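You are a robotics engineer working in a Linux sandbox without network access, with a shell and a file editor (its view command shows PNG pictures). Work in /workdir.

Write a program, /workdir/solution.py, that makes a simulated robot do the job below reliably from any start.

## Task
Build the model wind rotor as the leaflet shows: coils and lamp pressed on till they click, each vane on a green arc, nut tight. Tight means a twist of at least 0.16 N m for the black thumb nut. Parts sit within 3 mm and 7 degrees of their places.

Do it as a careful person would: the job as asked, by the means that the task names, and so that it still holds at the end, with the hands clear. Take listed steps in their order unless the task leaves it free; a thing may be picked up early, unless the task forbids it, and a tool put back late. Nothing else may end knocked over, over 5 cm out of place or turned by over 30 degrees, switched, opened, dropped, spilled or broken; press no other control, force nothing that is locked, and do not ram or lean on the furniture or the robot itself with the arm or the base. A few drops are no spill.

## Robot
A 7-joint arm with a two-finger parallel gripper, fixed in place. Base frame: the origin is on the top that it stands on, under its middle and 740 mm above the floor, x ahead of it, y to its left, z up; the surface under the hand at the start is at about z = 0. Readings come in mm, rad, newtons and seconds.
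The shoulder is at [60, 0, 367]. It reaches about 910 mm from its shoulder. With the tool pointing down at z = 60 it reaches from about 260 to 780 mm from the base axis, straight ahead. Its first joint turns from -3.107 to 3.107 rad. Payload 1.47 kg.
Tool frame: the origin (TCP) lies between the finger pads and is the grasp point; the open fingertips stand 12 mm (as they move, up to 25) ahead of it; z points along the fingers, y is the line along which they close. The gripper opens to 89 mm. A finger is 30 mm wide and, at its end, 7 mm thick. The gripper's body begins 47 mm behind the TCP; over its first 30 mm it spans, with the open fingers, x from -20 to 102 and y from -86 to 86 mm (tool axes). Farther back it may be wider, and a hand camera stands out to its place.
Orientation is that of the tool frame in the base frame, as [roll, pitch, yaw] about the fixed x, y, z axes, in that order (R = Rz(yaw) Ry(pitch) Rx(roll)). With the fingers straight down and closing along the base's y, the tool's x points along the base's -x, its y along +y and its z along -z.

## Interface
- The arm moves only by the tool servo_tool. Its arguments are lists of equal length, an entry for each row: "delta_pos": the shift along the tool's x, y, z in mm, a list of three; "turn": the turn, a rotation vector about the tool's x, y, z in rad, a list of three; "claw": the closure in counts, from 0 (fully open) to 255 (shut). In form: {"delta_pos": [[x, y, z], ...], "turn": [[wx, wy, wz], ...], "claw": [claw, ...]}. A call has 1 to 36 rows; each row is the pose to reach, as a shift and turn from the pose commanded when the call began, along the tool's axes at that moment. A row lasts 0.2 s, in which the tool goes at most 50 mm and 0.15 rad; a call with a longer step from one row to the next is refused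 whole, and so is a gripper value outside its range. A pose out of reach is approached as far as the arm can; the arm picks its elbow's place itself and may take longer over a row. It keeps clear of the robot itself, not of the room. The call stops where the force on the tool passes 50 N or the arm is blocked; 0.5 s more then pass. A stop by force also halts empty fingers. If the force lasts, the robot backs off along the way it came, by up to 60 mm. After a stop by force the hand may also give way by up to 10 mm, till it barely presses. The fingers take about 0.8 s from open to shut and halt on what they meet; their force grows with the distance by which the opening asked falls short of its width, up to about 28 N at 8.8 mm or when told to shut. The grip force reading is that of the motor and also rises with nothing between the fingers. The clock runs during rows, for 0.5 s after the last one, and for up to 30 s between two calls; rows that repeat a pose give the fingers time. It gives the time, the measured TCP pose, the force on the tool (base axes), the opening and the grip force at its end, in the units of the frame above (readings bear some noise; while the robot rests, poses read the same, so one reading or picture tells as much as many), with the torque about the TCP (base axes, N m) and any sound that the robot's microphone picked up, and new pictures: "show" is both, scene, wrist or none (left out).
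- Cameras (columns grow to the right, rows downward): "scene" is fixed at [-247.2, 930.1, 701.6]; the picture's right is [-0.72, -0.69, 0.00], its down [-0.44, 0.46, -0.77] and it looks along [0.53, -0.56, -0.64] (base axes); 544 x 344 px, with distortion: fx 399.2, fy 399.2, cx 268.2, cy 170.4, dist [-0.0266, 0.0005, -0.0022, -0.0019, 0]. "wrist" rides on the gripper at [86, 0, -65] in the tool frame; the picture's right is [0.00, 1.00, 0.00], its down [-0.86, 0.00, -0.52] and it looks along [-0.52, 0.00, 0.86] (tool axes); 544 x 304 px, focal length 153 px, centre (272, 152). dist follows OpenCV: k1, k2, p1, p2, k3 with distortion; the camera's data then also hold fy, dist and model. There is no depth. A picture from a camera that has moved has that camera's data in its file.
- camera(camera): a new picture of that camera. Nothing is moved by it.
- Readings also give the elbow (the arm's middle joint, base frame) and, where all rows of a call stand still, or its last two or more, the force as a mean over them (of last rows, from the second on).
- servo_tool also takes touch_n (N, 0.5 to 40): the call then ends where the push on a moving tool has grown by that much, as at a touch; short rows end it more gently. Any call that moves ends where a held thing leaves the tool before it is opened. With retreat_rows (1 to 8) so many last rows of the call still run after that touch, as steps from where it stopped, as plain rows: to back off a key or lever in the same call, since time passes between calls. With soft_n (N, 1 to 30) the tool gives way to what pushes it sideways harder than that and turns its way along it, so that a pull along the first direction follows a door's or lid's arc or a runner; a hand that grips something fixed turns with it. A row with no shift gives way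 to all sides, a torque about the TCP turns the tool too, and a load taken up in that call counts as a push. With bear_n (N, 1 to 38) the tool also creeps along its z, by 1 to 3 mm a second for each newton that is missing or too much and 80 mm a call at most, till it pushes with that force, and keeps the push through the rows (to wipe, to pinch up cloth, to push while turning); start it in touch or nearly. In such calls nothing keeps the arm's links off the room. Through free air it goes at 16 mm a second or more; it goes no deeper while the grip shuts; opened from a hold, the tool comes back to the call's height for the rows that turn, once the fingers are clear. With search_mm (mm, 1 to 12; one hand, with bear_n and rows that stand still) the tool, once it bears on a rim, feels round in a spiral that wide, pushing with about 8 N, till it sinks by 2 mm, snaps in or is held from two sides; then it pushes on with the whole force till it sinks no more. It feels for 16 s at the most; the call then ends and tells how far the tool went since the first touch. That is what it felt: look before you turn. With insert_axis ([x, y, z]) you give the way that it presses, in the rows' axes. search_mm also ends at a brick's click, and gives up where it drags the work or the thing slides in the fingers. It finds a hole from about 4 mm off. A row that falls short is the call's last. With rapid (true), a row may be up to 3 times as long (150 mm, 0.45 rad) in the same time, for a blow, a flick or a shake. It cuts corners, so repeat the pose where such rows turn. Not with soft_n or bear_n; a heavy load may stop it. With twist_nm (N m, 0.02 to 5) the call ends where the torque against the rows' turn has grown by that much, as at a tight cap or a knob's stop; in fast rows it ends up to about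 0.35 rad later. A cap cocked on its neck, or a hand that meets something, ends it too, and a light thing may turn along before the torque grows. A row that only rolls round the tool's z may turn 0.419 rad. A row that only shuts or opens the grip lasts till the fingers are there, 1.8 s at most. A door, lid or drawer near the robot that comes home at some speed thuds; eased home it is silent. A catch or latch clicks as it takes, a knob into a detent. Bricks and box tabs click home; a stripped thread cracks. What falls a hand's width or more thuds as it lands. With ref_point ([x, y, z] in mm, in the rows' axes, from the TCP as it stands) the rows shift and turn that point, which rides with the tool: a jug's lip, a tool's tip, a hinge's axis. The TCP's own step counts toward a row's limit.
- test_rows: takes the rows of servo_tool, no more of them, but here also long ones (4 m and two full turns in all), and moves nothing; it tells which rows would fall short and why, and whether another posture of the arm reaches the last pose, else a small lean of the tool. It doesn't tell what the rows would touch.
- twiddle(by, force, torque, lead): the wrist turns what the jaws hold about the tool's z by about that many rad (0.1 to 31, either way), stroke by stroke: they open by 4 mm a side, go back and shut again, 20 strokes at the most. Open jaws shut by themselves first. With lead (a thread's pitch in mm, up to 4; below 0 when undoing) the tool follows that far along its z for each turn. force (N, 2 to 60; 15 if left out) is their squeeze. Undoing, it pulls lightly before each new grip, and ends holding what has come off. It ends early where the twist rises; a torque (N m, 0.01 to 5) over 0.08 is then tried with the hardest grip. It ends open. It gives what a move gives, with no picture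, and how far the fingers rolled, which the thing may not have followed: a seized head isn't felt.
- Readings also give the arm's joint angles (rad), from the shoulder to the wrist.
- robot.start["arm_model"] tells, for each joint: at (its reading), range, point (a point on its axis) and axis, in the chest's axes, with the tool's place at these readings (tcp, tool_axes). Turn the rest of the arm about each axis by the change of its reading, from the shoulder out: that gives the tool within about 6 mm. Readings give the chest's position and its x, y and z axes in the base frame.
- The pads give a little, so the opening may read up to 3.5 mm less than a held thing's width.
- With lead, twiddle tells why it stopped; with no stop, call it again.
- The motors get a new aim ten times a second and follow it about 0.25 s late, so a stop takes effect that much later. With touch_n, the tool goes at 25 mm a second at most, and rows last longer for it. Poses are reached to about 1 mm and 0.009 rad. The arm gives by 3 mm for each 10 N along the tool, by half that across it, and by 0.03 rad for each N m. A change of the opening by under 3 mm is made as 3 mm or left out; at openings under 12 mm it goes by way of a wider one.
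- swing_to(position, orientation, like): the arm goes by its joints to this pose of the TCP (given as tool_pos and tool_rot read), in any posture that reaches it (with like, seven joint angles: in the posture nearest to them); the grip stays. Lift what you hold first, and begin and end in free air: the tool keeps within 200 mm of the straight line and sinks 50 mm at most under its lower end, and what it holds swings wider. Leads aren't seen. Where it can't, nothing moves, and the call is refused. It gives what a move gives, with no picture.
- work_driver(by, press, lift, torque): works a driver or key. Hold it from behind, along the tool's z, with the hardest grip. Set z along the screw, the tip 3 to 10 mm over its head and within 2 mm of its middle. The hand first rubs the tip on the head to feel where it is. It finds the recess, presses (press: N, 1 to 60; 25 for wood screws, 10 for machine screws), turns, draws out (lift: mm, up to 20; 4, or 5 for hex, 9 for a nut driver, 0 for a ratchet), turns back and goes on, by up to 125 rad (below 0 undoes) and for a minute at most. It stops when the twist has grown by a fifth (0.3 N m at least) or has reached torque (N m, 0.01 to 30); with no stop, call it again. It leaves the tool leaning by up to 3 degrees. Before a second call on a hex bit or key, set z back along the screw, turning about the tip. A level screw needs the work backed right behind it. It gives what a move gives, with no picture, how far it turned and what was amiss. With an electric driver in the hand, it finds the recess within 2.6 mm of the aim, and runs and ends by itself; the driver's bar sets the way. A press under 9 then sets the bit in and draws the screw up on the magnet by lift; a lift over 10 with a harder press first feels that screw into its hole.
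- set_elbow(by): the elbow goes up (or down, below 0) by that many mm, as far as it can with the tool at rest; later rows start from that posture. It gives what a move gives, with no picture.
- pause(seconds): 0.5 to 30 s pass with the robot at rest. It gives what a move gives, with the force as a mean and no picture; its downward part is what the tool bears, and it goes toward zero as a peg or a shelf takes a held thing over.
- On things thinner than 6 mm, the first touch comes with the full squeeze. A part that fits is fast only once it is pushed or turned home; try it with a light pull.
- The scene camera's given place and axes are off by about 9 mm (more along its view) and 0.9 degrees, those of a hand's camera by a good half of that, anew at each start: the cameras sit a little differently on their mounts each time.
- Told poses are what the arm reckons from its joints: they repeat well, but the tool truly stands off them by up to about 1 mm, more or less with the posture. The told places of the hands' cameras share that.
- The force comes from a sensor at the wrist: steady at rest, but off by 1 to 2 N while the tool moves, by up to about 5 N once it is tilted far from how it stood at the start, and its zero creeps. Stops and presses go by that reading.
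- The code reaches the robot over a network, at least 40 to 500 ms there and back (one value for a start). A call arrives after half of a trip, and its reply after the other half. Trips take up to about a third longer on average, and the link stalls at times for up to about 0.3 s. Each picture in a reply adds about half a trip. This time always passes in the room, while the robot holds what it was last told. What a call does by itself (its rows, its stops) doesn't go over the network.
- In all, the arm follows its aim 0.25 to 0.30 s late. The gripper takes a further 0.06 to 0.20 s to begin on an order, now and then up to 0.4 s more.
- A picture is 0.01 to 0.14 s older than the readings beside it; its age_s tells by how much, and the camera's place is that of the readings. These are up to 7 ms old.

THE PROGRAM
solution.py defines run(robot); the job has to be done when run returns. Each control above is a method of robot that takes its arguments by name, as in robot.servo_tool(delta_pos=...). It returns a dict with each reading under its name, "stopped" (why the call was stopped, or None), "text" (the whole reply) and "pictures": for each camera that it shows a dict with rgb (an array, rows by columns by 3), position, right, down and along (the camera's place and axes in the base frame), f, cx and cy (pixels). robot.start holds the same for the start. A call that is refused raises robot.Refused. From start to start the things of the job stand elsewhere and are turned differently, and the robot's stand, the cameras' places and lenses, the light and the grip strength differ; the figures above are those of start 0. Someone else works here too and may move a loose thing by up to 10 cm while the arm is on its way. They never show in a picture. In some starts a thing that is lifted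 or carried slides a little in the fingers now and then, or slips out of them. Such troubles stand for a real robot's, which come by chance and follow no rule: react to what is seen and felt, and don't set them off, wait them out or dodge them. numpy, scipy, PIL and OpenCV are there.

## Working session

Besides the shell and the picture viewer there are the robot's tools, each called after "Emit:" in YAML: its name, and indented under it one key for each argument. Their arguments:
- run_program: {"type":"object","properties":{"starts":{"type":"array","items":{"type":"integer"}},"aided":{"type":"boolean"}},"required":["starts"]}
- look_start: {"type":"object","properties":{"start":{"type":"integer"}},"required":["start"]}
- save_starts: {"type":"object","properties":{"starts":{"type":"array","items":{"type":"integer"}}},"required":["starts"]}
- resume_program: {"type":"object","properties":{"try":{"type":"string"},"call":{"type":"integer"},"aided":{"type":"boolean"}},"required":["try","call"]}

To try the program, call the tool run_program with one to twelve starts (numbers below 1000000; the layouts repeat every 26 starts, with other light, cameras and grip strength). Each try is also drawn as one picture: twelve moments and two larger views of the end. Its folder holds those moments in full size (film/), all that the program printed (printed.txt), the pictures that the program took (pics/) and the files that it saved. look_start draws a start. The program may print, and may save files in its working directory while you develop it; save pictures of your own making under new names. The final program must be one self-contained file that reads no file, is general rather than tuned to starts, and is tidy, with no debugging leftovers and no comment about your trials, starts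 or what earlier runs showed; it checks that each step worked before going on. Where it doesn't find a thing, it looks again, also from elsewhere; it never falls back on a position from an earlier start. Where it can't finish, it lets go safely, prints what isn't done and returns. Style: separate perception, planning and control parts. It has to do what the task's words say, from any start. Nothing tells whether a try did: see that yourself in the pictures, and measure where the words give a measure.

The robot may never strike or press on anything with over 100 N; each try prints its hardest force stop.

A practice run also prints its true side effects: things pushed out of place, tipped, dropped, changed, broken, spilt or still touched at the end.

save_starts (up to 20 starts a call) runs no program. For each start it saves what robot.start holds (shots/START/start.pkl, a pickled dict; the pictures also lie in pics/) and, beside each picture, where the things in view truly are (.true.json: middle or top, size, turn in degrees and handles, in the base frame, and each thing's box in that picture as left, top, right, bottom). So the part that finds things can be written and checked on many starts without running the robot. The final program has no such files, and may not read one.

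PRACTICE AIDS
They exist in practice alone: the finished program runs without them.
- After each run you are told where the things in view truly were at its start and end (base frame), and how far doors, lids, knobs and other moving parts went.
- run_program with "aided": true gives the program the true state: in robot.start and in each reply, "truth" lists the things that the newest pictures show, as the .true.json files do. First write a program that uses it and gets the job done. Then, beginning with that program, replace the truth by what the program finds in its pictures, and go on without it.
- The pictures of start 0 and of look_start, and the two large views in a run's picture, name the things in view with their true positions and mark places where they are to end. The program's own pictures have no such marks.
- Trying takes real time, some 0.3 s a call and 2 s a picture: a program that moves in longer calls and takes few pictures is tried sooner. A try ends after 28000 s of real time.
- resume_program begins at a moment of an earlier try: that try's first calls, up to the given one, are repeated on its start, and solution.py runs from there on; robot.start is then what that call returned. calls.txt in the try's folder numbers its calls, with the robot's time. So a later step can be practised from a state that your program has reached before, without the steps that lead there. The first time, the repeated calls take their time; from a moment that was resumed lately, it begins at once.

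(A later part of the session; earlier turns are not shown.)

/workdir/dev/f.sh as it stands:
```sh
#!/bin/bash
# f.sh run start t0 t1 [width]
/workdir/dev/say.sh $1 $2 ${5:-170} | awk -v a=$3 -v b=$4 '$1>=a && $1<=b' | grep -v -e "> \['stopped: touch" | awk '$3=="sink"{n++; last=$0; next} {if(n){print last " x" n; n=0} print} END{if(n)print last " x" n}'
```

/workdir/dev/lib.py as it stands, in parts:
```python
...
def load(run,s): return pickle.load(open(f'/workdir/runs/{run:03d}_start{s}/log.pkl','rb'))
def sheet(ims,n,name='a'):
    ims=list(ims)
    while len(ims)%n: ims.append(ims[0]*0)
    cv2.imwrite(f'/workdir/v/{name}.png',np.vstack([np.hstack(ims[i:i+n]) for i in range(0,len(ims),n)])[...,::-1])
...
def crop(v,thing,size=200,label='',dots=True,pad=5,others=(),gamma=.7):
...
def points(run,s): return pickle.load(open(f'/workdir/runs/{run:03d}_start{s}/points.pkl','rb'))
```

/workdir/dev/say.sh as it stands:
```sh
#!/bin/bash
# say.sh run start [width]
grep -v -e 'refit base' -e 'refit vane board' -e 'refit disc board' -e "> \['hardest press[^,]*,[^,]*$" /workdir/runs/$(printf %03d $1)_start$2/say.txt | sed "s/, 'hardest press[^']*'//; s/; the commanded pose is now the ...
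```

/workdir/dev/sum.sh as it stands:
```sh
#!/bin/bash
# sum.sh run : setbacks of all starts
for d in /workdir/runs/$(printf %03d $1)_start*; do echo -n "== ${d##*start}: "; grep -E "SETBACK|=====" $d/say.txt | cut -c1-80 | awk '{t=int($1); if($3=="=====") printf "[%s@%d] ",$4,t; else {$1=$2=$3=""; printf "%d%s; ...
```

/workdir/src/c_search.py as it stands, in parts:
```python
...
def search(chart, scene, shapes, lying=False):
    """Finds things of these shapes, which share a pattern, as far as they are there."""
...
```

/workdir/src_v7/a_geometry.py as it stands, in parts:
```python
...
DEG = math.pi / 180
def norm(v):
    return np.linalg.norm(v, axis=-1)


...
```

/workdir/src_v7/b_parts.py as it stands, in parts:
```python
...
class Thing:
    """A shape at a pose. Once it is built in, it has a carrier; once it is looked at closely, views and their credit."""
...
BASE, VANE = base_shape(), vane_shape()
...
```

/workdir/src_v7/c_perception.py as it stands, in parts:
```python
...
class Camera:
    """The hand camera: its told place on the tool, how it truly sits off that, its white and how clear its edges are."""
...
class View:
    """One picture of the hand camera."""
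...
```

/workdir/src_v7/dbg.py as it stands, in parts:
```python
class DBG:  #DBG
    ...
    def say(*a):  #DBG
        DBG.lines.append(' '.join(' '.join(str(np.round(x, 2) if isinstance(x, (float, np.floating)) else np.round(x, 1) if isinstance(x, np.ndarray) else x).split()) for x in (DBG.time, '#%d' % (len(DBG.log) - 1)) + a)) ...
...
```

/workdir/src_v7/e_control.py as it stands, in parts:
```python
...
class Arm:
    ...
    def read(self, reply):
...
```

Emit:
run_program:
  starts: [105,106,107,108,109,110,111,112]
  aided: true

```text
start 105: the program ran to its end; ended at 2217 s after 1481 calls; force stops 0; side effects: none; picture: runs/027_start105/film.png
truly, at the start (base frame, mm): rotor base middle [309.0, 13.0, 92.0], turned 60.0 degrees; brass bearing middle [265.0, 435.0, 17.0], turned -90.0 degrees; black magnet disc middle [301.0, -348.0, 20.0], turned -92.0 degrees; white rotor plate middle [230.0, -222.0, 15.0], turned -92.0 degrees; green rotor plate middle [382.0, -228.0, 15.0], turned -92.0 degrees; spacer tube middle [430.0, -333.0, 41.0], turned 69.0 degrees; red collar middle [265.0, 375.0, 11.0], turned -90.0 degrees; rotor vane middle [312.0, 499.0, 17.0], turned 165.0 degrees; rotor vane middle [418.0, 342.0, 16.0], turned -61.0 degrees; rotor vane middle [395.0, 490.0, 15.0], turned -64.0 degrees; rotor vane middle [272.0, 221.0, 13.0], turned -90.0 degrees; copper coil middle [39.0, 363.0, 9.0], turned 118.0 degrees; copper coil middle [207.0, 417.0, 15.0], turned -103.0 degrees; copper coil middle [178.0, 247.0, 15.0], turned 129.0 degrees; copper coil middle [81.0, 288.0, 9.0], turned -145.0 degrees; yellow signal lamp middle [381.0, 199.0, 10.0], turned 78.0 degrees
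truly, at the end (base frame, mm): rotor base middle [309.0, 13.0, 92.0], turned 60.0 degrees; white rotor plate middle [310.0, 13.0, 60.0], turned -9.0 degrees; green rotor plate middle [310.0, 13.0, 151.0], turned -99.0 degrees; spacer tube middle [309.0, 13.0, 106.0], turned 120.0 degrees; red collar middle [309.0, 13.0, 165.0], turned -179.0 degrees; rotor vane middle [356.0, 12.0, 100.0], turned 171.0 degrees; rotor vane middle [264.0, 15.0, 100.0], turned 172.0 degrees; rotor vane middle [312.0, 60.0, 100.0], turned -97.0 degrees; yellow signal lamp middle [397.0, 55.0, 39.0], turned 36.0 degrees; black thumb nut middle [309.0, 13.0, 178.0], turned 117.0 degrees; leaflet middle [590.0, 77.0, 133.0], turned -89.0 degrees; vane board middle [314.0, 346.0, 7.0], turned -90.0 degrees
The rotor is built.

start 106: the program ran to its end; ended at 1877 s after 1113 calls; force stops 1, the hardest at 54 N; side effects: none; picture: runs/027_start106/film.png
truly, at the start (base frame, mm): rotor base middle [358.0, 15.0, 92.0], turned -92.0 degrees; brass bearing middle [265.0, 385.0, 17.0], turned -90.0 degrees; black magnet disc middle [279.0, -339.0, 20.0], turned -102.0 degrees; white rotor plate middle [230.0, -204.0, 15.0], turned -102.0 degrees; green rotor plate middle [379.0, -234.0, 15.0], turned -102.0 degrees; spacer tube middle [397.0, -385.0, 41.0], turned 75.0 degrees; red collar middle [269.0, 332.0, 11.0], turned -96.0 degrees; rotor vane middle [517.0, 339.0, 11.0], turned -64.0 degrees; rotor vane middle [389.0, 156.0, 20.0], turned -137.0 degrees; rotor vane middle [426.0, 423.0, 20.0], turned 49.0 degrees; rotor vane middle [270.0, 290.0, 16.0], turned 55.0 degrees; copper coil middle [180.0, 407.0, 15.0], turned -77.0 degrees; copper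 coil middle [103.0, 352.0, 9.0], turned -44.0 degrees; copper coil middle [179.0, 207.0, 15.0], turned 95.0 degrees; copper coil middle [79.0, 292.0, 9.0], turned -56.0 degrees; yellow signal lamp middle [405.0, 294.0, 16.0], turned 66.0 degrees
truly, at the end (base frame, mm): rotor base middle [357.0, 15.0, 92.0], turned -92.0 degrees; white rotor plate middle [356.0, 16.0, 60.0], turned -94.0 degrees; green rotor plate middle [356.0, 15.0, 151.0], turned -94.0 degrees; spacer tube middle [356.0, 15.0, 106.0], turned 124.0 degrees; red collar middle [357.0, 15.0, 165.0], turned 169.0 degrees; rotor vane middle [357.0, -31.0, 100.0], turned -95.0 degrees; rotor vane middle [354.0, 62.0, 100.0], turned 86.0 degrees; rotor vane middle [310.0, 14.0, 100.0], turned -4.0 degrees; rotor vane middle [402.0, 18.0, 100.0], turned 176.0 degrees; yellow signal lamp middle [299.0, -63.0, 39.0], turned -7.0 degrees; black thumb nut middle [357.0, 15.0, 178.0], turned 111.0 degrees; disc board middle [293.0, -273.0, 13.0], turned -102.0 degrees
The rotor is built.

start 107: the program ran to its end; ended at 1469 s after 1019 calls; force stops 0; side effects: none; picture: runs/027_start107/film.png
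truly, at the start (base frame, mm): rotor base middle [350.0, 31.0, 92.0], turned -85.0 degrees; brass bearing middle [265.0, 435.0, 17.0], turned -90.0 degrees; black magnet disc middle [312.0, -366.0, 20.0], turned -88.0 degrees; white rotor plate middle [232.0, -246.0, 15.0], turned -88.0 degrees; green rotor plate middle [384.0, -240.0, 15.0], turned -88.0 degrees; spacer tube middle [440.0, -335.0, 41.0], turned -180.0 degrees; red collar middle [281.0, 378.0, 11.0], turned 83.0 degrees; rotor vane middle [472.0, 406.0, 13.0], turned 179.0 degrees; rotor vane middle [244.0, 246.0, 18.0], turned 64.0 degrees; rotor vane middle [335.0, 478.0, 20.0], turned -171.0 degrees; rotor vane middle [349.0, 288.0, 24.0], turned -79.0 degrees; copper coil middle [50.0, 407.0, 9.0], turned -156.0 degrees; copper coil middle [184.0, 351.0, 15.0], turned 180.0 degrees; copper coil middle [181.0, 238.0, 15.0], turned -34.0 degrees; copper coil middle [31.0, 228.0, 9.0], turned 132.0 degrees; yellow signal lamp middle [243.0, 179.0, 10.0], turned 17.0 degrees
truly, at the end (base frame, mm): rotor base middle [343.0, 30.0, 92.0], turned -85.0 degrees; white rotor plate middle [344.0, 31.0, 60.0], turned 5.0 degrees; green rotor plate middle [344.0, 30.0, 151.0], turned -86.0 degrees; rotor vane middle [336.0, 76.0, 100.0], turned -86.0 degrees; rotor vane middle [298.0, 23.0, 100.0], turned -176.0 degrees; rotor vane middle [390.0, 40.0, 100.0], turned -176.0 degrees; yellow signal lamp middle [296.0, -54.0, 39.0], turned -18.0 degrees; black thumb nut middle [343.0, 30.0, 178.0], turned 26.0 degrees; leaflet middle [585.0, 40.0, 133.0], turned -90.0 degrees; vane board middle [315.0, 345.0, 7.0], turned -90.0 degrees
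The rotor is built.

start 108: the program ran to its end; ended at 1889 s after 1085 calls; force stops 0; side effects: none; picture: runs/027_start108/film.png
truly, at the start (base frame, mm): rotor base middle [272.0, -219.0, 92.0], turned -49.0 degrees; brass bearing middle [530.0, 155.0, 17.0], turned -135.0 degrees; black magnet disc middle [1.0, -422.0, 20.0], turned -130.0 degrees; white rotor plate middle [21.0, -279.0, 15.0], turned -130.0 degrees; green rotor plate middle [138.0, -377.0, 15.0], turned -130.0 degrees; spacer tube middle [45.0, -498.0, 41.0], turned -103.0 degrees; red collar middle [488.0, 113.0, 11.0], turned -135.0 degrees; rotor vane middle [651.0, 150.0, 15.0], turned 88.0 degrees; rotor vane middle [421.0, -69.0, 18.0], turned 105.0 degrees; rotor vane middle [673.0, 77.0, 13.0], turned -145.0 degrees; rotor vane middle [580.0, -47.0, 18.0], turned -154.0 degrees; copper coil middle [366.0, 279.0, 9.0], turned 153.0 degrees; copper coil middle [499.0, 194.0, 15.0], turned 138.0 degrees; copper coil middle [377.0, 168.0, 9.0], turned 113.0 degrees; copper coil middle [332.0, 73.0, 15.0], turned -90.0 degrees; yellow signal lamp middle [312.0, -2.0, 10.0], turned 78.0 degrees
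truly, at the end (base frame, mm): rotor base middle [268.0, -213.0, 92.0], turned -48.0 degrees; white rotor plate middle [268.0, -214.0, 60.0], turned -47.0 degrees; green rotor plate middle [269.0, -214.0, 151.0], turned -137.0 degrees; spacer tube middle [268.0, -213.0, 106.0], turned -72.0 degrees; red collar middle [268.0, -213.0, 165.0], turned 153.0 degrees; rotor vane middle [233.0, -183.0, 100.0], turned -46.0 degrees; rotor vane middle [298.0, -179.0, 100.0], turned 43.0 degrees; rotor vane middle [303.0, -244.0, 100.0], turned -47.0 degrees; yellow signal lamp middle [281.0, -309.0, 39.0], turned 143.0 degrees; black thumb nut middle [268.0, -213.0, 178.0], turned -5.0 degrees; leaflet middle [477.0, -350.0, 133.0], turned -135.0 degrees; disc board middle [45.0, -370.0, 13.0], turned -130.0 degrees
The rotor is built.

start 109: the program ran to its end; ended at 1390 s after 775 calls; force stops 0; side effects: none; picture: runs/027_start109/film.png
truly, at the start (base frame, mm): rotor base middle [299.0, 40.0, 92.0], turned 94.0 degrees; brass bearing middle [215.0, 435.0, 17.0], turned -90.0 degrees; black magnet disc middle [234.0, -343.0, 20.0], turned -93.0 degrees; white rotor plate middle [166.0, -216.0, 15.0], turned -93.0 degrees; green rotor plate middle [318.0, -225.0, 15.0], turned -93.0 degrees; spacer tube middle [378.0, -327.0, 41.0], turned -79.0 degrees; red collar middle [213.0, 375.0, 11.0], turned -91.0 degrees; rotor vane middle [255.0, 358.0, 16.0], turned 19.0 degrees; rotor vane middle [386.0, 346.0, 18.0], turned -93.0 degrees; rotor vane middle [235.0, 486.0, 19.0], turned -159.0 degrees; rotor vane middle [406.0, 253.0, 19.0], turned -53.0 degrees; copper coil middle [79.0, 371.0, 9.0], turned -132.0 degrees; copper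 coil middle [150.0, 356.0, 15.0], turned 158.0 degrees; copper coil middle [148.0, 300.0, 15.0], turned 78.0 degrees; copper coil middle [10.0, 247.0, 9.0], turned 146.0 degrees; yellow signal lamp middle [258.0, 234.0, 16.0], turned -20.0 degrees
truly, at the end (base frame, mm): rotor base middle [299.0, 40.0, 92.0], turned 94.0 degrees; black magnet disc middle [299.0, 40.0, 57.0], turned 48.0 degrees; white rotor plate middle [166.0, -216.0, 15.0], turned -93.0 degrees; green rotor plate middle [318.0, -225.0, 15.0], turned -93.0 degrees; spacer tube middle [378.0, -327.0, 41.0], turned -79.0 degrees; red collar middle [213.0, 375.0, 11.0], turned -91.0 degrees; rotor vane middle [255.0, 358.0, 16.0], turned 19.0 degrees; rotor vane middle [386.0, 346.0, 18.0], turned -93.0 degrees; rotor vane middle [235.0, 486.0, 19.0], turned -159.0 degrees; rotor vane middle [406.0, 253.0, 19.0], turned -53.0 degrees; copper coil middle [271.0, 65.0, 31.0], turned 161.0 degrees; copper coil middle [323.0, 68.0, 31.0], turned 52.0 degrees; yellow signal lamp middle [348.0, 124.0, 39.0], turned 110.0 degrees; black thumb nut middle [20.0, -309.0, 8.0], turned -157.0 degrees; leaflet middle [523.0, -36.0, 133.0], turned -89.0 degrees; vane board middle [265.0, 345.0, 7.0], turned -90.0 degrees
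Giving up: the magnet disc can't be taken
Not built in: magnet disc, white plate, spacer tube, vane, vane, vane, vane, green plate, collar, thumb nut.

start 110: the program ran to its end; ended at 1831 s after 1271 calls; force stops 0; side effects: none; picture: runs/027_start110/film.png
truly, at the start (base frame, mm): rotor base middle [401.0, -28.0, 92.0], turned -18.0 degrees; brass bearing middle [672.0, 297.0, 17.0], turned -135.0 degrees; black magnet disc middle [152.0, -285.0, 20.0], turned -129.0 degrees; white rotor plate middle [172.0, -142.0, 15.0], turned -129.0 degrees; green rotor plate middle [289.0, -239.0, 15.0], turned -129.0 degrees; spacer tube middle [226.0, -368.0, 41.0], turned -129.0 degrees; red collar middle [629.0, 254.0, 11.0], turned -135.0 degrees; rotor vane middle [717.0, 55.0, 13.0], turned -33.0 degrees; rotor vane middle [571.0, 214.0, 16.0], turned -17.0 degrees; rotor vane middle [835.0, 187.0, 19.0], turned -114.0 degrees; rotor vane middle [663.0, 168.0, 16.0], turned -131.0 degrees; copper coil middle [480.0, 402.0, 9.0], turned 33.0 degrees; copper coil middle [517.0, 348.0, 9.0], turned 147.0 degrees; copper coil middle [477.0, 302.0, 9.0], turned 6.0 degrees; copper coil middle [494.0, 235.0, 15.0], turned 147.0 degrees; yellow signal lamp middle [598.0, 164.0, 17.0], turned -85.0 degrees
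truly, at the end (base frame, mm): rotor base middle [401.0, -28.0, 92.0], turned -18.0 degrees; white rotor plate middle [401.0, -28.0, 60.0], turned 176.0 degrees; green rotor plate middle [401.0, -28.0, 151.0], turned -94.0 degrees; red collar middle [401.0, -28.0, 165.0], turned 153.0 degrees; rotor vane middle [447.0, -27.0, 100.0], turned -4.0 degrees; rotor vane middle [399.0, 18.0, 100.0], turned -94.0 degrees; rotor vane middle [403.0, -74.0, 100.0], turned 87.0 degrees; rotor vane middle [354.0, -30.0, 100.0], turned 176.0 degrees; copper coil middle [384.0, 5.0, 31.0], turned -133.0 degrees; yellow signal lamp middle [460.0, -105.0, 39.0], turned 30.0 degrees; black thumb nut middle [401.0, -28.0, 178.0], turned -171.0 degrees; disc board middle [196.0, -233.0, 13.0], turned -129.0 degrees; leaflet middle [618.0, -209.0, 133.0], turned -135.0 degrees
The rotor is built.

start 111: the program ran to its end; ended at 1772 s after 1124 calls; force stops 0; side effects: none; picture: runs/027_start111/film.png
truly, at the start (base frame, mm): rotor base middle [300.0, 86.0, 92.0], turned -109.0 degrees; brass bearing middle [265.0, 485.0, 17.0], turned -90.0 degrees; black magnet disc middle [273.0, -286.0, 20.0], turned -96.0 degrees; white rotor plate middle [212.0, -155.0, 15.0], turned -96.0 degrees; green rotor plate middle [363.0, -172.0, 15.0], turned -96.0 degrees; spacer tube middle [396.0, -353.0, 41.0], turned 158.0 degrees; red collar middle [265.0, 425.0, 11.0], turned -90.0 degrees; rotor vane middle [318.0, 508.0, 18.0], turned -58.0 degrees; rotor vane middle [411.0, 268.0, 13.0], turned 85.0 degrees; rotor vane middle [472.0, 533.0, 15.0], turned 53.0 degrees; rotor vane middle [274.0, 244.0, 15.0], turned -124.0 degrees; copper coil middle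 [209.0, 496.0, 15.0], turned 144.0 degrees; copper coil middle [121.0, 535.0, 9.0], turned 148.0 degrees; copper coil middle [200.0, 365.0, 15.0], turned 90.0 degrees; copper coil middle [67.0, 365.0, 9.0], turned -69.0 degrees; yellow signal lamp middle [441.0, 105.0, 10.0], turned 43.0 degrees
truly, at the end (base frame, mm): rotor base middle [300.0, 83.0, 92.0], turned -109.0 degrees; white rotor plate middle [301.0, 84.0, 60.0], turned -65.0 degrees; green rotor plate middle [301.0, 83.0, 151.0], turned -64.0 degrees; red collar middle [301.0, 83.0, 165.0], turned 175.0 degrees; rotor vane middle [262.0, 59.0, 100.0], turned -155.0 degrees; rotor vane middle [340.0, 108.0, 100.0], turned -155.0 degrees; rotor vane middle [277.0, 123.0, 100.0], turned -64.0 degrees; yellow signal lamp middle [222.0, 26.0, 39.0], turned -11.0 degrees; black thumb nut middle [300.0, 83.0, 178.0], turned -59.0 degrees; leaflet middle [585.0, 90.0, 133.0], turned -90.0 degrees; vane board middle [315.0, 396.0, 7.0], turned -90.0 degrees
The rotor is built.

start 112: the program ran to its end; ended at 1027 s after 728 calls; force stops 0; side effects: none; picture: runs/027_start112/film.png
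truly, at the start (base frame, mm): rotor base middle [261.0, -327.0, 92.0], turned 54.0 degrees; brass bearing middle [704.0, -280.0, 17.0], turned -145.0 degrees; black magnet disc middle [-112.0, -297.0, 20.0], turned -178.0 degrees; white rotor plate middle [8.0, -216.0, 15.0], turned -178.0 degrees; green rotor plate middle [14.0, -368.0, 15.0], turned -178.0 degrees; red collar middle [625.0, -265.0, 11.0], turned -180.0 degrees; rotor vane middle [742.0, -376.0, 18.0], turned 98.0 degrees; rotor vane middle [428.0, -430.0, 16.0], turned 89.0 degrees; rotor vane middle [714.0, -490.0, 15.0], turned 76.0 degrees; rotor vane middle [480.0, -432.0, 28.0], turned -23.0 degrees; copper coil middle [605.0, -69.0, 9.0], turned -26.0 degrees; copper coil middle [708.0, -196.0, 15.0], turned 108.0 degrees; copper coil middle [530.0, -84.0, 9.0], turned -65.0 degrees; copper coil middle [478.0, -88.0, 9.0], turned -154.0 degrees; yellow signal lamp middle [479.0, -249.0, 16.0], turned 159.0 degrees; black thumb nut middle [576.0, -298.0, 14.0], turned -27.0 degrees
truly, at the end (base frame, mm): rotor base middle [260.0, -325.0, 92.0], turned 54.0 degrees; black magnet disc middle [260.0, -325.0, 57.0], turned -156.0 degrees; white rotor plate middle [260.0, -325.0, 60.0], turned -155.0 degrees; green rotor plate middle [14.0, -368.0, 15.0], turned -178.0 degrees; spacer tube middle [-153.0, -424.0, 41.0], turned 44.0 degrees; red collar middle [625.0, -265.0, 11.0], turned -180.0 degrees; rotor vane middle [742.0, -376.0, 18.0], turned 98.0 degrees; rotor vane middle [428.0, -430.0, 16.0], turned 89.0 degrees; rotor vane middle [714.0, -490.0, 15.0], turned 76.0 degrees; rotor vane middle [480.0, -432.0, 28.0], turned -23.0 degrees; yellow signal lamp middle [351.0,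 -292.0, 39.0], turned 139.0 degrees; black thumb nut middle [576.0, -298.0, 14.0], turned -27.0 degrees; leaflet middle [290.0, -585.0, 133.0], turned 180.0 degrees; disc board middle [-44.0, -294.0, 13.0], turned -178.0 degrees
Giving up: the white plate can't be taken
Not built in: white plate, spacer tube, vane, vane, vane, vane, green plate, collar, thumb nut.
```

```bash
cd /workdir; dev/sum.sh 27 | sed 's/\[[0-9-]*@[0-9]*\] \(\[\)/\1/g; s/\[[0-9-]*@[0-9]*\] \(\[\)/\1/g; s/\[[0-9-]*@[0-9]*\] \(\[\)/\1/g' | cut -c1-420; for s in 109 112; do awk '/===== 7/{on=1} on' runs/027_start$s/say.txt | grep -v -e "no route" -e "touch" | grep -B12 -A8 -m1 "doesn't sit" | cut -c1-150; echo; done
```

```text
== 105: [4@415] 445 a part slipped out of fingers; [11@999] 1074 a part slipped out of fingers; 1253 vane's pins didn't find their holes; 1366 vane's pins didn't find their holes; 1465 a part slipped out of fingers; [13@1701] 1761 vane doesn't stand in its holder; [17@2217] 
== 106: [6@591] [14@1477] [17@1876] 
== 107: [6@537] [14@1130] [17@1469] 
== 108: [6@641] [14@1517] [17@1888] 
== 109: [6@713] 787 a part slipped out of fingers; [7@985] 1064 magnet disc doesn't sit in its place; 1107 magnet disc can't be taken; 1135 magnet disc can't be taken; 1162 magnet disc can't be taken; 1189 magnet disc can't be taken; 1216 magnet disc can't be taken; 1243 magnet disc can't be taken; 1270 magnet disc can't be taken; 1296 magnet disc can't be taken; 1322 magnet disc can't be taken; 1349 magnet disc can'
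== 110: [6@518] [10@773] 924 vane's pins didn't find their holes; 1055 vane's pins didn't find their holes; [17@1830] 
== 111: [6@563] [12@1094] 1130 a part slipped out of fingers; [14@1373] 1402 a part slipped out of fingers; [17@1771] 
== 112: [-1@0] 70 views of green plate don't agree; [4@478] 489 a part was not where it had been; [8@776] 831 white plate doesn't sit in its place; 849 white plate can't be taken; 867 white plate can't be taken; 884 white plate can't be taken; 901 white plate can't be taken; 918 white plate can't be taken; 935 white plate can't be taken; 952 white plate can't be taken; 969 white plate can't be taken; 986 white plate 
995.4 #87 inspect magnet disc -> magnet disc 0.9 [ 234.2 -343.1 20. ] [ 0.5 -0.4 0. ] level ERR[ 0.2 -0.1 0. ] yaw -0.5 tilt 0
1002.7 #88 pre 0.9 ERR[ 0.1 -0. 0. ] yaw -0.5 tilt 0 [-1.2 0.6 0. 2. 0.2 1.1 0.2] cost 0.0 0.0
1013.1 #88 gripped 21.8 [-0.6 -0.5 0.3] [-0.5 -1.4 -0.8]
1026.2 #89 load [25, 43, 0, 0] [ 0.2 -0.3 -2.7] [-0.3 -3.4 0.1] ERR[ 0.2 -0.5 -0.5] yaw -0.2 tilt 4
1026.2 #89 refit base 0.55 0.63 [-1. -1.8 -0. ] -0.83 ERR[-1.6 -0.9 0.5] yaw -1.1 tilt 0
1032.9 #89 sink -1.5 False [ 0.5 0.5 127.9] [0.2 0.1 0.3]
1043.0 #89 search [ 1.6 0.5 60.3] [ 0.7 -0.3 -2.1]
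1046.8 #89 sink -1.5 False [1.6 0.8 0.2] [ 0.6 -0.1 0.1]
1064.7 #91 track base 0.36 0.65 [1.1 1.5 0. ] ERR[-0.5 0.6 0.5] yaw -0.3 tilt 0
1064.7 #91 refit base 0.68 0.68 [-0. 0. 0.] -0.0 ERR[-0.5 0.6 0.5] yaw -0.3 tilt 0
1064.7 #91 refit base 0.68 0.68 [-0. 0. 0.] -0.0 ERR[-0.5 0.6 0.5] yaw -0.3 tilt 0
1064.7 #91 review 0.64 [ 0.5 -0.2 3.1] -0.45 ERR[-0.5 0.6 0. ] yaw 0.7 tilt 0
1064.7 #91 SETBACK the magnet disc doesn't sit in its place
1091.0 #93 track vane board 0.22 0.38 [ 2.2 1.7 -0. ] 
1091.0 #93 refit vane board 0.22 0.38 [2.2 1.6 0. ] 0.51 
1091.0 #93 track disc board 0.3 0.36 [ 3.7 0.1 -0. ] 
1091.0 #93 refit disc board 0.33 0.39 [ 3.8 0.1 -0. ] 0.03 
1091.0 #93 refit base 0.69 0.7 [0.1 0.2 0. ] 0.2 ERR[-0.4 0.7 0.5] yaw -0.0 tilt 0
1107.5 #95 inspect magnet disc -> magnet disc 0.64 [298.9 40.2 60.1] [-0.5 -0.5 -0. ] level ERR[-0.1 0.2 3.1] yaw 0.3 tilt 0
1107.5 #95 SETBACK the magnet disc can't be taken
1123.4 #97 track vane board 0.46 0.62 [2. 1.1 0. ] 

776.8 #87 ===== 8 white plate
786.1 #89 refit disc board 0.72 0.89 [-3.7 -0.4 0. ] -0.22 
786.1 #89 inspect white plate -> white plate 0.74 [ 7.7 -215.4 15. ] [ 0.2 -0.7 -0. ] level ERR[-0.3 0.6 0. ] yaw 0.5 tilt 0
790.9 #90 pre 0.63 ERR[-0.4 0.6 0. ] yaw 0.5 tilt 0 [-1.7 0.3 -0. 2.6 -0.1 0.9 -0.1] cost 0.0 0.0
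799.1 #90 gripped 30.8 [-0. -0.1 0.3] [ 0.7 -0.6 0.1]
808.6 #91 load [64, 64, 0, 0] [ 0.9 -0.2 1.1] [ 0.2 0.4 -0.2] ERR[-0.4 -0.5 1.4] yaw 0.3 tilt 0
808.6 #91 refit magnet disc 0.84 0.91 [0.3 0.4 0. ] -0.07 ERR[-0.4 0.2 0. ] yaw 0.6 tilt 0
815.6 #91 sink 23.5 True [-0.5 0.4 24. ] [ 1. -0.5 -1. ]
820.2 #91 sink -1.5 False [ 0.5 -0.1 1.2] [ 0.8 -0.3 0.1]
831.2 #93 refit base 0.71 0.72 [0.1 0.1 0. ] 0.18 ERR[-0.8 0.5 0.5] yaw 0.5 tilt 0
831.2 #93 refit magnet disc 0.71 0.71 [-0.1 0.1 -0. ] -0.11 ERR[-0.5 0.3 0. ] yaw 0.7 tilt 0
831.2 #93 review 0.67 [-0.1 0.2 3.4] -0.07 ERR[-0.3 0.3 0. ] yaw -0.2 tilt 0
831.2 #93 SETBACK the white plate doesn't sit in its place
841.6 #95 track vane board 0.49 0.66 [-0.2 1.6 -0. ] 
841.6 #95 refit vane board 0.73 0.74 [ 0. -0.1 -0. ] -0.05 
841.6 #95 refit base 0.65 0.67 [-0.1 -0.1 0. ] 0.07 ERR[-0.9 0.4 0.5] yaw 0.6 tilt 0
841.6 #95 refit magnet disc 0.0 0.0 [0. 0. 0.] 0.0 ERR[-0.4 0.1 0. ] yaw 8.8 tilt 0
849.7 #97 inspect white plate -> white plate 0.62 [ 259.8 -324.2 63.4] [-0.1 0.3 -0. ] level ERR[-0.2 0.8 3.4] yaw 0.1 tilt 0
849.7 #97 SETBACK the white plate can't be taken
860.2 #99 track disc board 0.38 0.79 [ 3.9 -0.6 0. ] 
860.2 #99 refit disc board 0.8 0.8 [-0. 0. 0.] 0.0 
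```

```bash
cd /workdir; export OMP_NUM_THREADS=1; cat > dev/reviews.py <<'E'
import glob,re,collections,numpy as np
np.set_printoptions(precision=2,suppress=True,linewidth=170)
R=collections.defaultdict(list)
for f in glob.glob('/workdir/runs/0*/say.txt'):
    if int(f.split('/')[3][:3])<23: continue
    for l in open(f):
        w=l.split()
        if len(w)<4: continue
        if w[2]=='=====': step=' '.join(w[4:])
        if w[2] in('sink','search'): h=float(re.search(r'\[(.*?)\]',l)[1].split()[2])
        if w[2]=='review': v=[float(x) for x in re.search(r'\[(.*?)\]',l)[1].split()]; R[step].append([float(w[3]),np.hypot(*v[:2]),v[2],h])
for k,v in R.items(): print(k,len(v),*[n+str(np.percentile(np.array(v)[:,i],[0,10,50,90,100])) for i,n in enumerate(('cr','xy','z','touch'))])
E
python dev/reviews.py; grep -n -i "force" runs/027_start106/say.txt | grep -v touch | head -3 | cut -c1-200; dev/f.sh 27 105 999 1770 140 | grep -v -e "no route" -e refit -e " round " -e " > " -e track -e " pre " | cut -c1-125
```

```text
bearing 32 cr[0.75 0.76 0.82 0.86 0.89] xy[0.1  0.1  0.28 0.41 0.51] z[-4.5  -2.57 -0.3   4.15  5.2 ] touch[-0.2  13.1  13.4  13.89 14.1 ]
magnet disc 33 cr[0.59 0.64 0.75 0.79 0.82] xy[0.1  0.24 0.51 0.63 0.73] z[-1.2  -0.8   0.1   2.68  3.1 ] touch[-0.3 -0.2  0.2  0.4  0.6]
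white plate 31 cr[0.66 0.68 0.8  0.85 0.86] xy[0.   0.1  0.28 0.42 0.5 ] z[-0.4  0.   0.5  2.4  3.4] touch[-0.3  0.1  0.4  1.5  4.9]
spacer tube 30 cr[0.61 0.65 0.69 0.74 0.77] xy[0.1  0.19 0.32 0.71 0.72] z[-2.1  -1.34 -0.4   0.91  1.6 ] touch[-1.1  -0.73 -0.1   1.76  4.5 ]
vane 118 cr[0.33 0.48 0.62 0.73 0.86] xy[0.1  0.22 0.45 0.99 2.13] z[-5.4  -1.66 -0.4   0.9   2.5 ] touch[-1.   -0.23  0.2   0.8   2.7 ]
green plate 26 cr[0.6  0.71 0.76 0.79 0.79] xy[0.   0.14 0.64 1.07 1.21] z[-1.5 -1.3 -0.9 -0.6  1.9] touch[-1.1  -1.   -0.7   0.55  3.  ]
collar 25 cr[0.59 0.64 0.7  0.74 0.75] xy[0.1  0.14 0.42 0.65 0.89] z[-1.9  -1.16 -0.5   0.16  2.9 ] touch[-1.9  -1.58 -1.    2.08  6.1 ]
70:590.1 #51 > ['heard: snap', 'stopped in row 1: the force on the tool passed its limit at 54 N (the readings are from after the stop); the commanded pose is now the measured one']
999 #97 review 0.63 [0.4 -0.4 0.8] -0.09 ERR[0.5 0.9 0 ] yaw 0.2 tilt 180
999 #97 ===== 11 vane
1010 #99 inspect vane -> vane 0.67 [417.5 341.3 16.6] [-0.2 -0.5 -0.4]  ERR[-0.5 -0.7 0.6] yaw 0.0 tilt 90
1029 #100 gripped 43.7 [1.5 -0.4 -1 ] [0.7 1 0.4]
1041 #101 load [58, 58, 0, 0] [-0 -0 0] [-0 -0 -0] ERR[0.3 -0.3 0.7] yaw -1.9 tilt 179
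1046 #101 sink -2 False [-0 0 0.2] [-0.1 0.9 1.4] x1
1059 #103 inspect vane -> vane 0.71 [335.4 285.3 57.3] [-0 0.5 0 ] level ERR[0.4 0.3 0.3] yaw -0.3 tilt 180
1071 #104 gripped 19.5 [-0.5 0.1 -0.3] [0.5 0.8 0.8]
1074 #104 SETBACK a part slipped out of the fingers
1092 #108 inspect vane -> vane 0.71 [274.3 282.3 16.3] [-0.5 0.3 1.2]  ERR[-0.7 0.3 0.3] yaw 0.4 tilt 90
1109 #109 gripped 43.7 [-1.4 -0.3 -1.7] [-0.3 0.8 1.2]
1119 #110 load [62, 62, 0, 0] [0 0 -0] [-0 -0 0] ERR[0.5 -0.1 -0 ] yaw -0.1 tilt 1
1125 #110 sink -2 True [0.1 -0.5 -1.3] [-0.5 0.6 1.2] x1
1138 #112 inspect vane -> vane 0.76 [335.5 404.1 57.3] [0.4 -0.1 -0 ] level ERR[0.5 0.1 0.3] yaw 0.1 tilt 0
1150 #113 gripped 19.5 [-0.1 0 0.1] [0 0.8 0.6]
1163 #114 load [64, 64, 0, 0] [-0 -0 -0] [-0 0 -0] ERR[0.8 -0.3 1.5] yaw -2.7 tilt 7
1253 #114 sink -2 False [-0.2 -0.1 7.8] [0.3 1 1.8] x26
1253 #114 SETBACK the vane's pins didn't find their holes
1262 #116 load [33, 33, 0, 0] [2.8 -0.1 -2.2] [-0.1 -4.7 4 ] ERR[8.9 -2.4 1.3] yaw -42.7 tilt 23
1277 #117 load [8, 8, 0, 0] [-0 0 0] [0 0 0] ERR[6.2 -6.8 -0 ] yaw -40.5 tilt 6
1366 #117 sink -2 False [0.2 -0.3 4.4] [0.3 1 1.2] x26
1366 #117 SETBACK the vane's pins didn't find their holes
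1386 #119 load [7, 7, 0, 0] [0 -0 -0] [-0 0 -0] ERR[-7.7 -1.2 2.5] yaw -47.1 tilt 24
1400 #120 load [6, 6, 0, 0] [-0 0 0] [0 0 0] ERR[-8.1 1.8 2.6] yaw -45.7 tilt 11
1462 #120 sink -2 False [-1.2 2.7 8.4] [-0.2 1.1 0.5] x18
1465 #120 SETBACK a part slipped out of the fingers
1482 #124 inspect vane -> vane 0.67 [297.1 370.2 16.4] [-0.4 -0.1 0.6]  ERR[0.1 -0.8 0.4] yaw 0.1 tilt 90
1502 #125 gripped 43.7 [1.6 -0.5 -0.9] [0.1 1.5 0.3]
1514 #126 load [56, 56, 0, 0] [0 0 -0] [-0 -0 -0] ERR[0 -0.5 0.5] yaw -0.9 tilt 1
1518 #126 sink -2 False [0.1 0.2 0.2] [-0.1 1.5 0.7] x1
1531 #128 inspect vane -> vane 0.71 [335.7 285.5 57.3] [-0.1 0.8 0 ] level ERR[0.7 0.5 0.3] yaw -0.3 tilt 0
1544 #129 gripped 19.5 [-0.7 -0.2 0.3] [-0.3 1.7 0.2]
1559 #130 load [74, 74, 0, 0] [-0 0 -0] [-0 0 0] ERR[0.1 -0.2 0.3] yaw -0.3 tilt 0
1563 #130 sink -2 False [0.7 0.3 -0 ] [-0.4 2.3 1.9] x1
1576 #132 review 0.7 [0.1 -0.4 -0.4] 0.07 ERR[0.3 0.7 0 ] yaw 0.3 tilt 0
1576 #132 ===== 12 vane
1586 #134 inspect vane -> vane 0.85 [272 220.9 13.2] [0.4 0 -0.3]  ERR[0 -0.1 0.2] yaw 0.3 tilt 90
1604 #135 gripped 43.7 [-0.7 0.4 -1.7] [-0.6 0.4 3.2]
1615 #136 load [59, 59, 0, 0] [-0 0 -0] [0 0 0] ERR[1.1 -0 0.2] yaw 0.1 tilt 179
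1619 #136 sink -2 True [0.3 0.4 -1.1] [-0.4 1.7 2.5] x1
1632 #138 inspect vane -> vane 0.7 [345.7 405.4 57.3] [-0 0.5 -0 ] level ERR[0.7 0.4 0.3] yaw 0.9 tilt 180
1651 #139 gripped 19.5 [-0.4 -0.7 -0.1] [0.3 2.4 0.3]
1663 #140 load [65, 65, 0, 0] [-0 -0 0] [0 0 0] ERR[0.5 0.4 1.2] yaw -2.7 tilt 175
1686 #140 sink -2 False [-0.3 -2.1 2.7] [-0.5 2.1 1.1] x8
1701 #142 review 0.59 [-0 -0.3 2.2] 2.41 ERR[0.9 -0.2 -0 ] yaw -1.7 tilt 180
1701 #142 ===== 13 vane
1709 #144 inspect vane -> vane 0.78 [395.7 489.2 14.9] [-0.4 0 -0.6]  ERR[0.7 0.2 -0.1] yaw -0.1 tilt 90
1726 #145 gripped 43.7 [1.3 0.3 -0.8] [0.9 1.5 3.2]
1730 #145 swing refused it found no way there; nothing moved [1.4 0.7 0 2.1 1.2 -0.9 -0.4] [1 0.7 0 1.8 0.8 0.3 0.1]
1739 #146 load [13, 13, 0, 0] [-0 0 0] [-0 0 0] ERR[1.2 2.1 -2.7] yaw -1.0 tilt 7
1761 #146 sink -2 True [0.1 -0.2 1.2] [-1.3 0.5 6.2] x6
1761 #147 SETBACK the vane doesn't stand in its holder
1768 #149 load [13, 17, 0, 0] [-3.7 -4.6 2.2] [-1.3 -0.1 12.9] ERR[-0.4 1.8 -0.8] yaw -1.0 tilt 31
```

```bash
cd /workdir; export OMP_NUM_THREADS=1; cat > dev/tops.py <<'E'
# collects 'over' pictures of vanes (top grip T, chord grip C) -> dev/tops.pkl
exec(open('/workdir/dev/lib.py').read()); import re,os
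out=[]
for d in sorted(glob.glob('/workdir/runs/0*_start*')):
    run=int(d.split('/')[3][:3])
    if run<21 or run==22 or not os.path.exists(d+'/say.txt'): continue
    L=pickle.load(open(d+'/log.pkl','rb')); P=pickle.load(open(d+'/points.pkl','rb')); S=open(d+'/say.txt').read().split('\n'); fresh=0
    for n,l in enumerate(S):
        w=l.split()
        if len(w)>3 and w[2]=='gripped': fresh=1
        if len(w)>3 and w[2]=='load':
            i=int(w[1][1:]); e=L[i]
            if e.get('shape')=='vane' and e['tag']=='over' and e['truth']:
                rest=list(itertools.takewhile(lambda x:x.split()[1]==w[1],S[n:-1]))
                out.append(dict(run=run,start=d.split('start')[1],i=i,pic=e,cam=P[17]['camera'],fresh=fresh,score=int(w[3][1:-1]),kind='T' if e['opening']<25 else 'C',sinks=sum(' sink ' in x for x in rest),fail=any('SETBACK' in x for x in rest),line=l))
            fresh=0
pickle.dump(out,open('/workdir/dev/tops.pkl','wb'))
E
python dev/tops.py; cat > /tmp/t.py <<'E'
exec(open('/workdir/dev/lib.py').read())
O=[o for o in pickle.load(open('dev/tops.pkl','rb')) if o['kind']=='T']; ims=[]
print(len(O),np.percentile([o['score'] for o in O if o['sinks']<=2],[0,5,25,50]))
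for o in O:
    if o['sinks']>4 or o['fail']:
        e=o['pic']; cam=Camera(e,e['pose']); vars(cam).update(o['cam']); v=View(cam,e,e['opening']); th=Thing(VANE,v.tool@e['load'])
        t=min([t for t in e['truth'] if 'rotor vane' in t['name']],key=lambda t:norm(th.middle-t['centre']))
        print(o['run'],o['start'],o['i'],'fresh',o['fresh'],o['score'],'sinks',o['sinks'],'F'*o['fail'],'true-est(tool)',(t['centre']-th.middle)@v.tool[:3,:3],t['tilt'],'lean',round(math.asin(v.tool[2,0])/DEG))
        if o['fresh'] and 3<t['tilt']<177: ims.append(crop(v,th,300,f"{o['start']} #{o['i']}",pad=14))
print(t); sheet(ims[:4],4)
E
python /tmp/t.py | cut -c1-330
```

```text
146 [15.   32.   51.75 65.  ]
23 78 204 fresh 1 57 sinks 7  true-est(tool) [0.02 0.67 0.47] 180 lean 12
23 78 235 fresh 1 22 sinks 5  true-est(tool) [-2.11  1.02 -0.25] 5 lean -20
23 84 109 fresh 1 55 sinks 12  true-est(tool) [-1.73  0.94  1.73] 3 lean -12
25 91 128 fresh 1 22 sinks 34 F true-est(tool) [-1.99 -0.86  2.08] 178 lean -12
25 91 131 fresh 0 1 sinks 34 F true-est(tool) [-0.32 -2.78  6.35] 176 lean -12
25 91 134 fresh 0 4 sinks 28  true-est(tool) [-0.02 -3.83  6.23] 175 lean -12
26 86 148 fresh 1 65 sinks 7  true-est(tool) [-0.92  0.07  1.8 ] 0 lean 0
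26 86 269 fresh 1 66 sinks 26 F true-est(tool) [-0.06  0.41  1.05] 1 lean -12
26 86 272 fresh 0 49 sinks 22  true-est(tool) [-0.62  0.83  1.62] 4 lean -12
27 105 114 fresh 1 64 sinks 26 F true-est(tool) [ 0.64 -0.8   1.44] 7 lean -12
27 105 117 fresh 0 8 sinks 26 F true-est(tool) [-4.53  7.88  1.34] 6 lean -17
27 105 120 fresh 0 6 sinks 18 F true-est(tool) [-1.25  8.09  2.99] 11 lean -12
27 105 140 fresh 1 65 sinks 8  true-est(tool) [-0.19 -0.43  1.26] 175 lean -12
{'name': 'rotor vane', 'centre': [312.0, 59.0, 114.0], 'size': [44.0, 20.0, 97.0], 'yaw': -96.0, 'tilt': 175, 'foot_top_z': [64.0, 164.0]}
```

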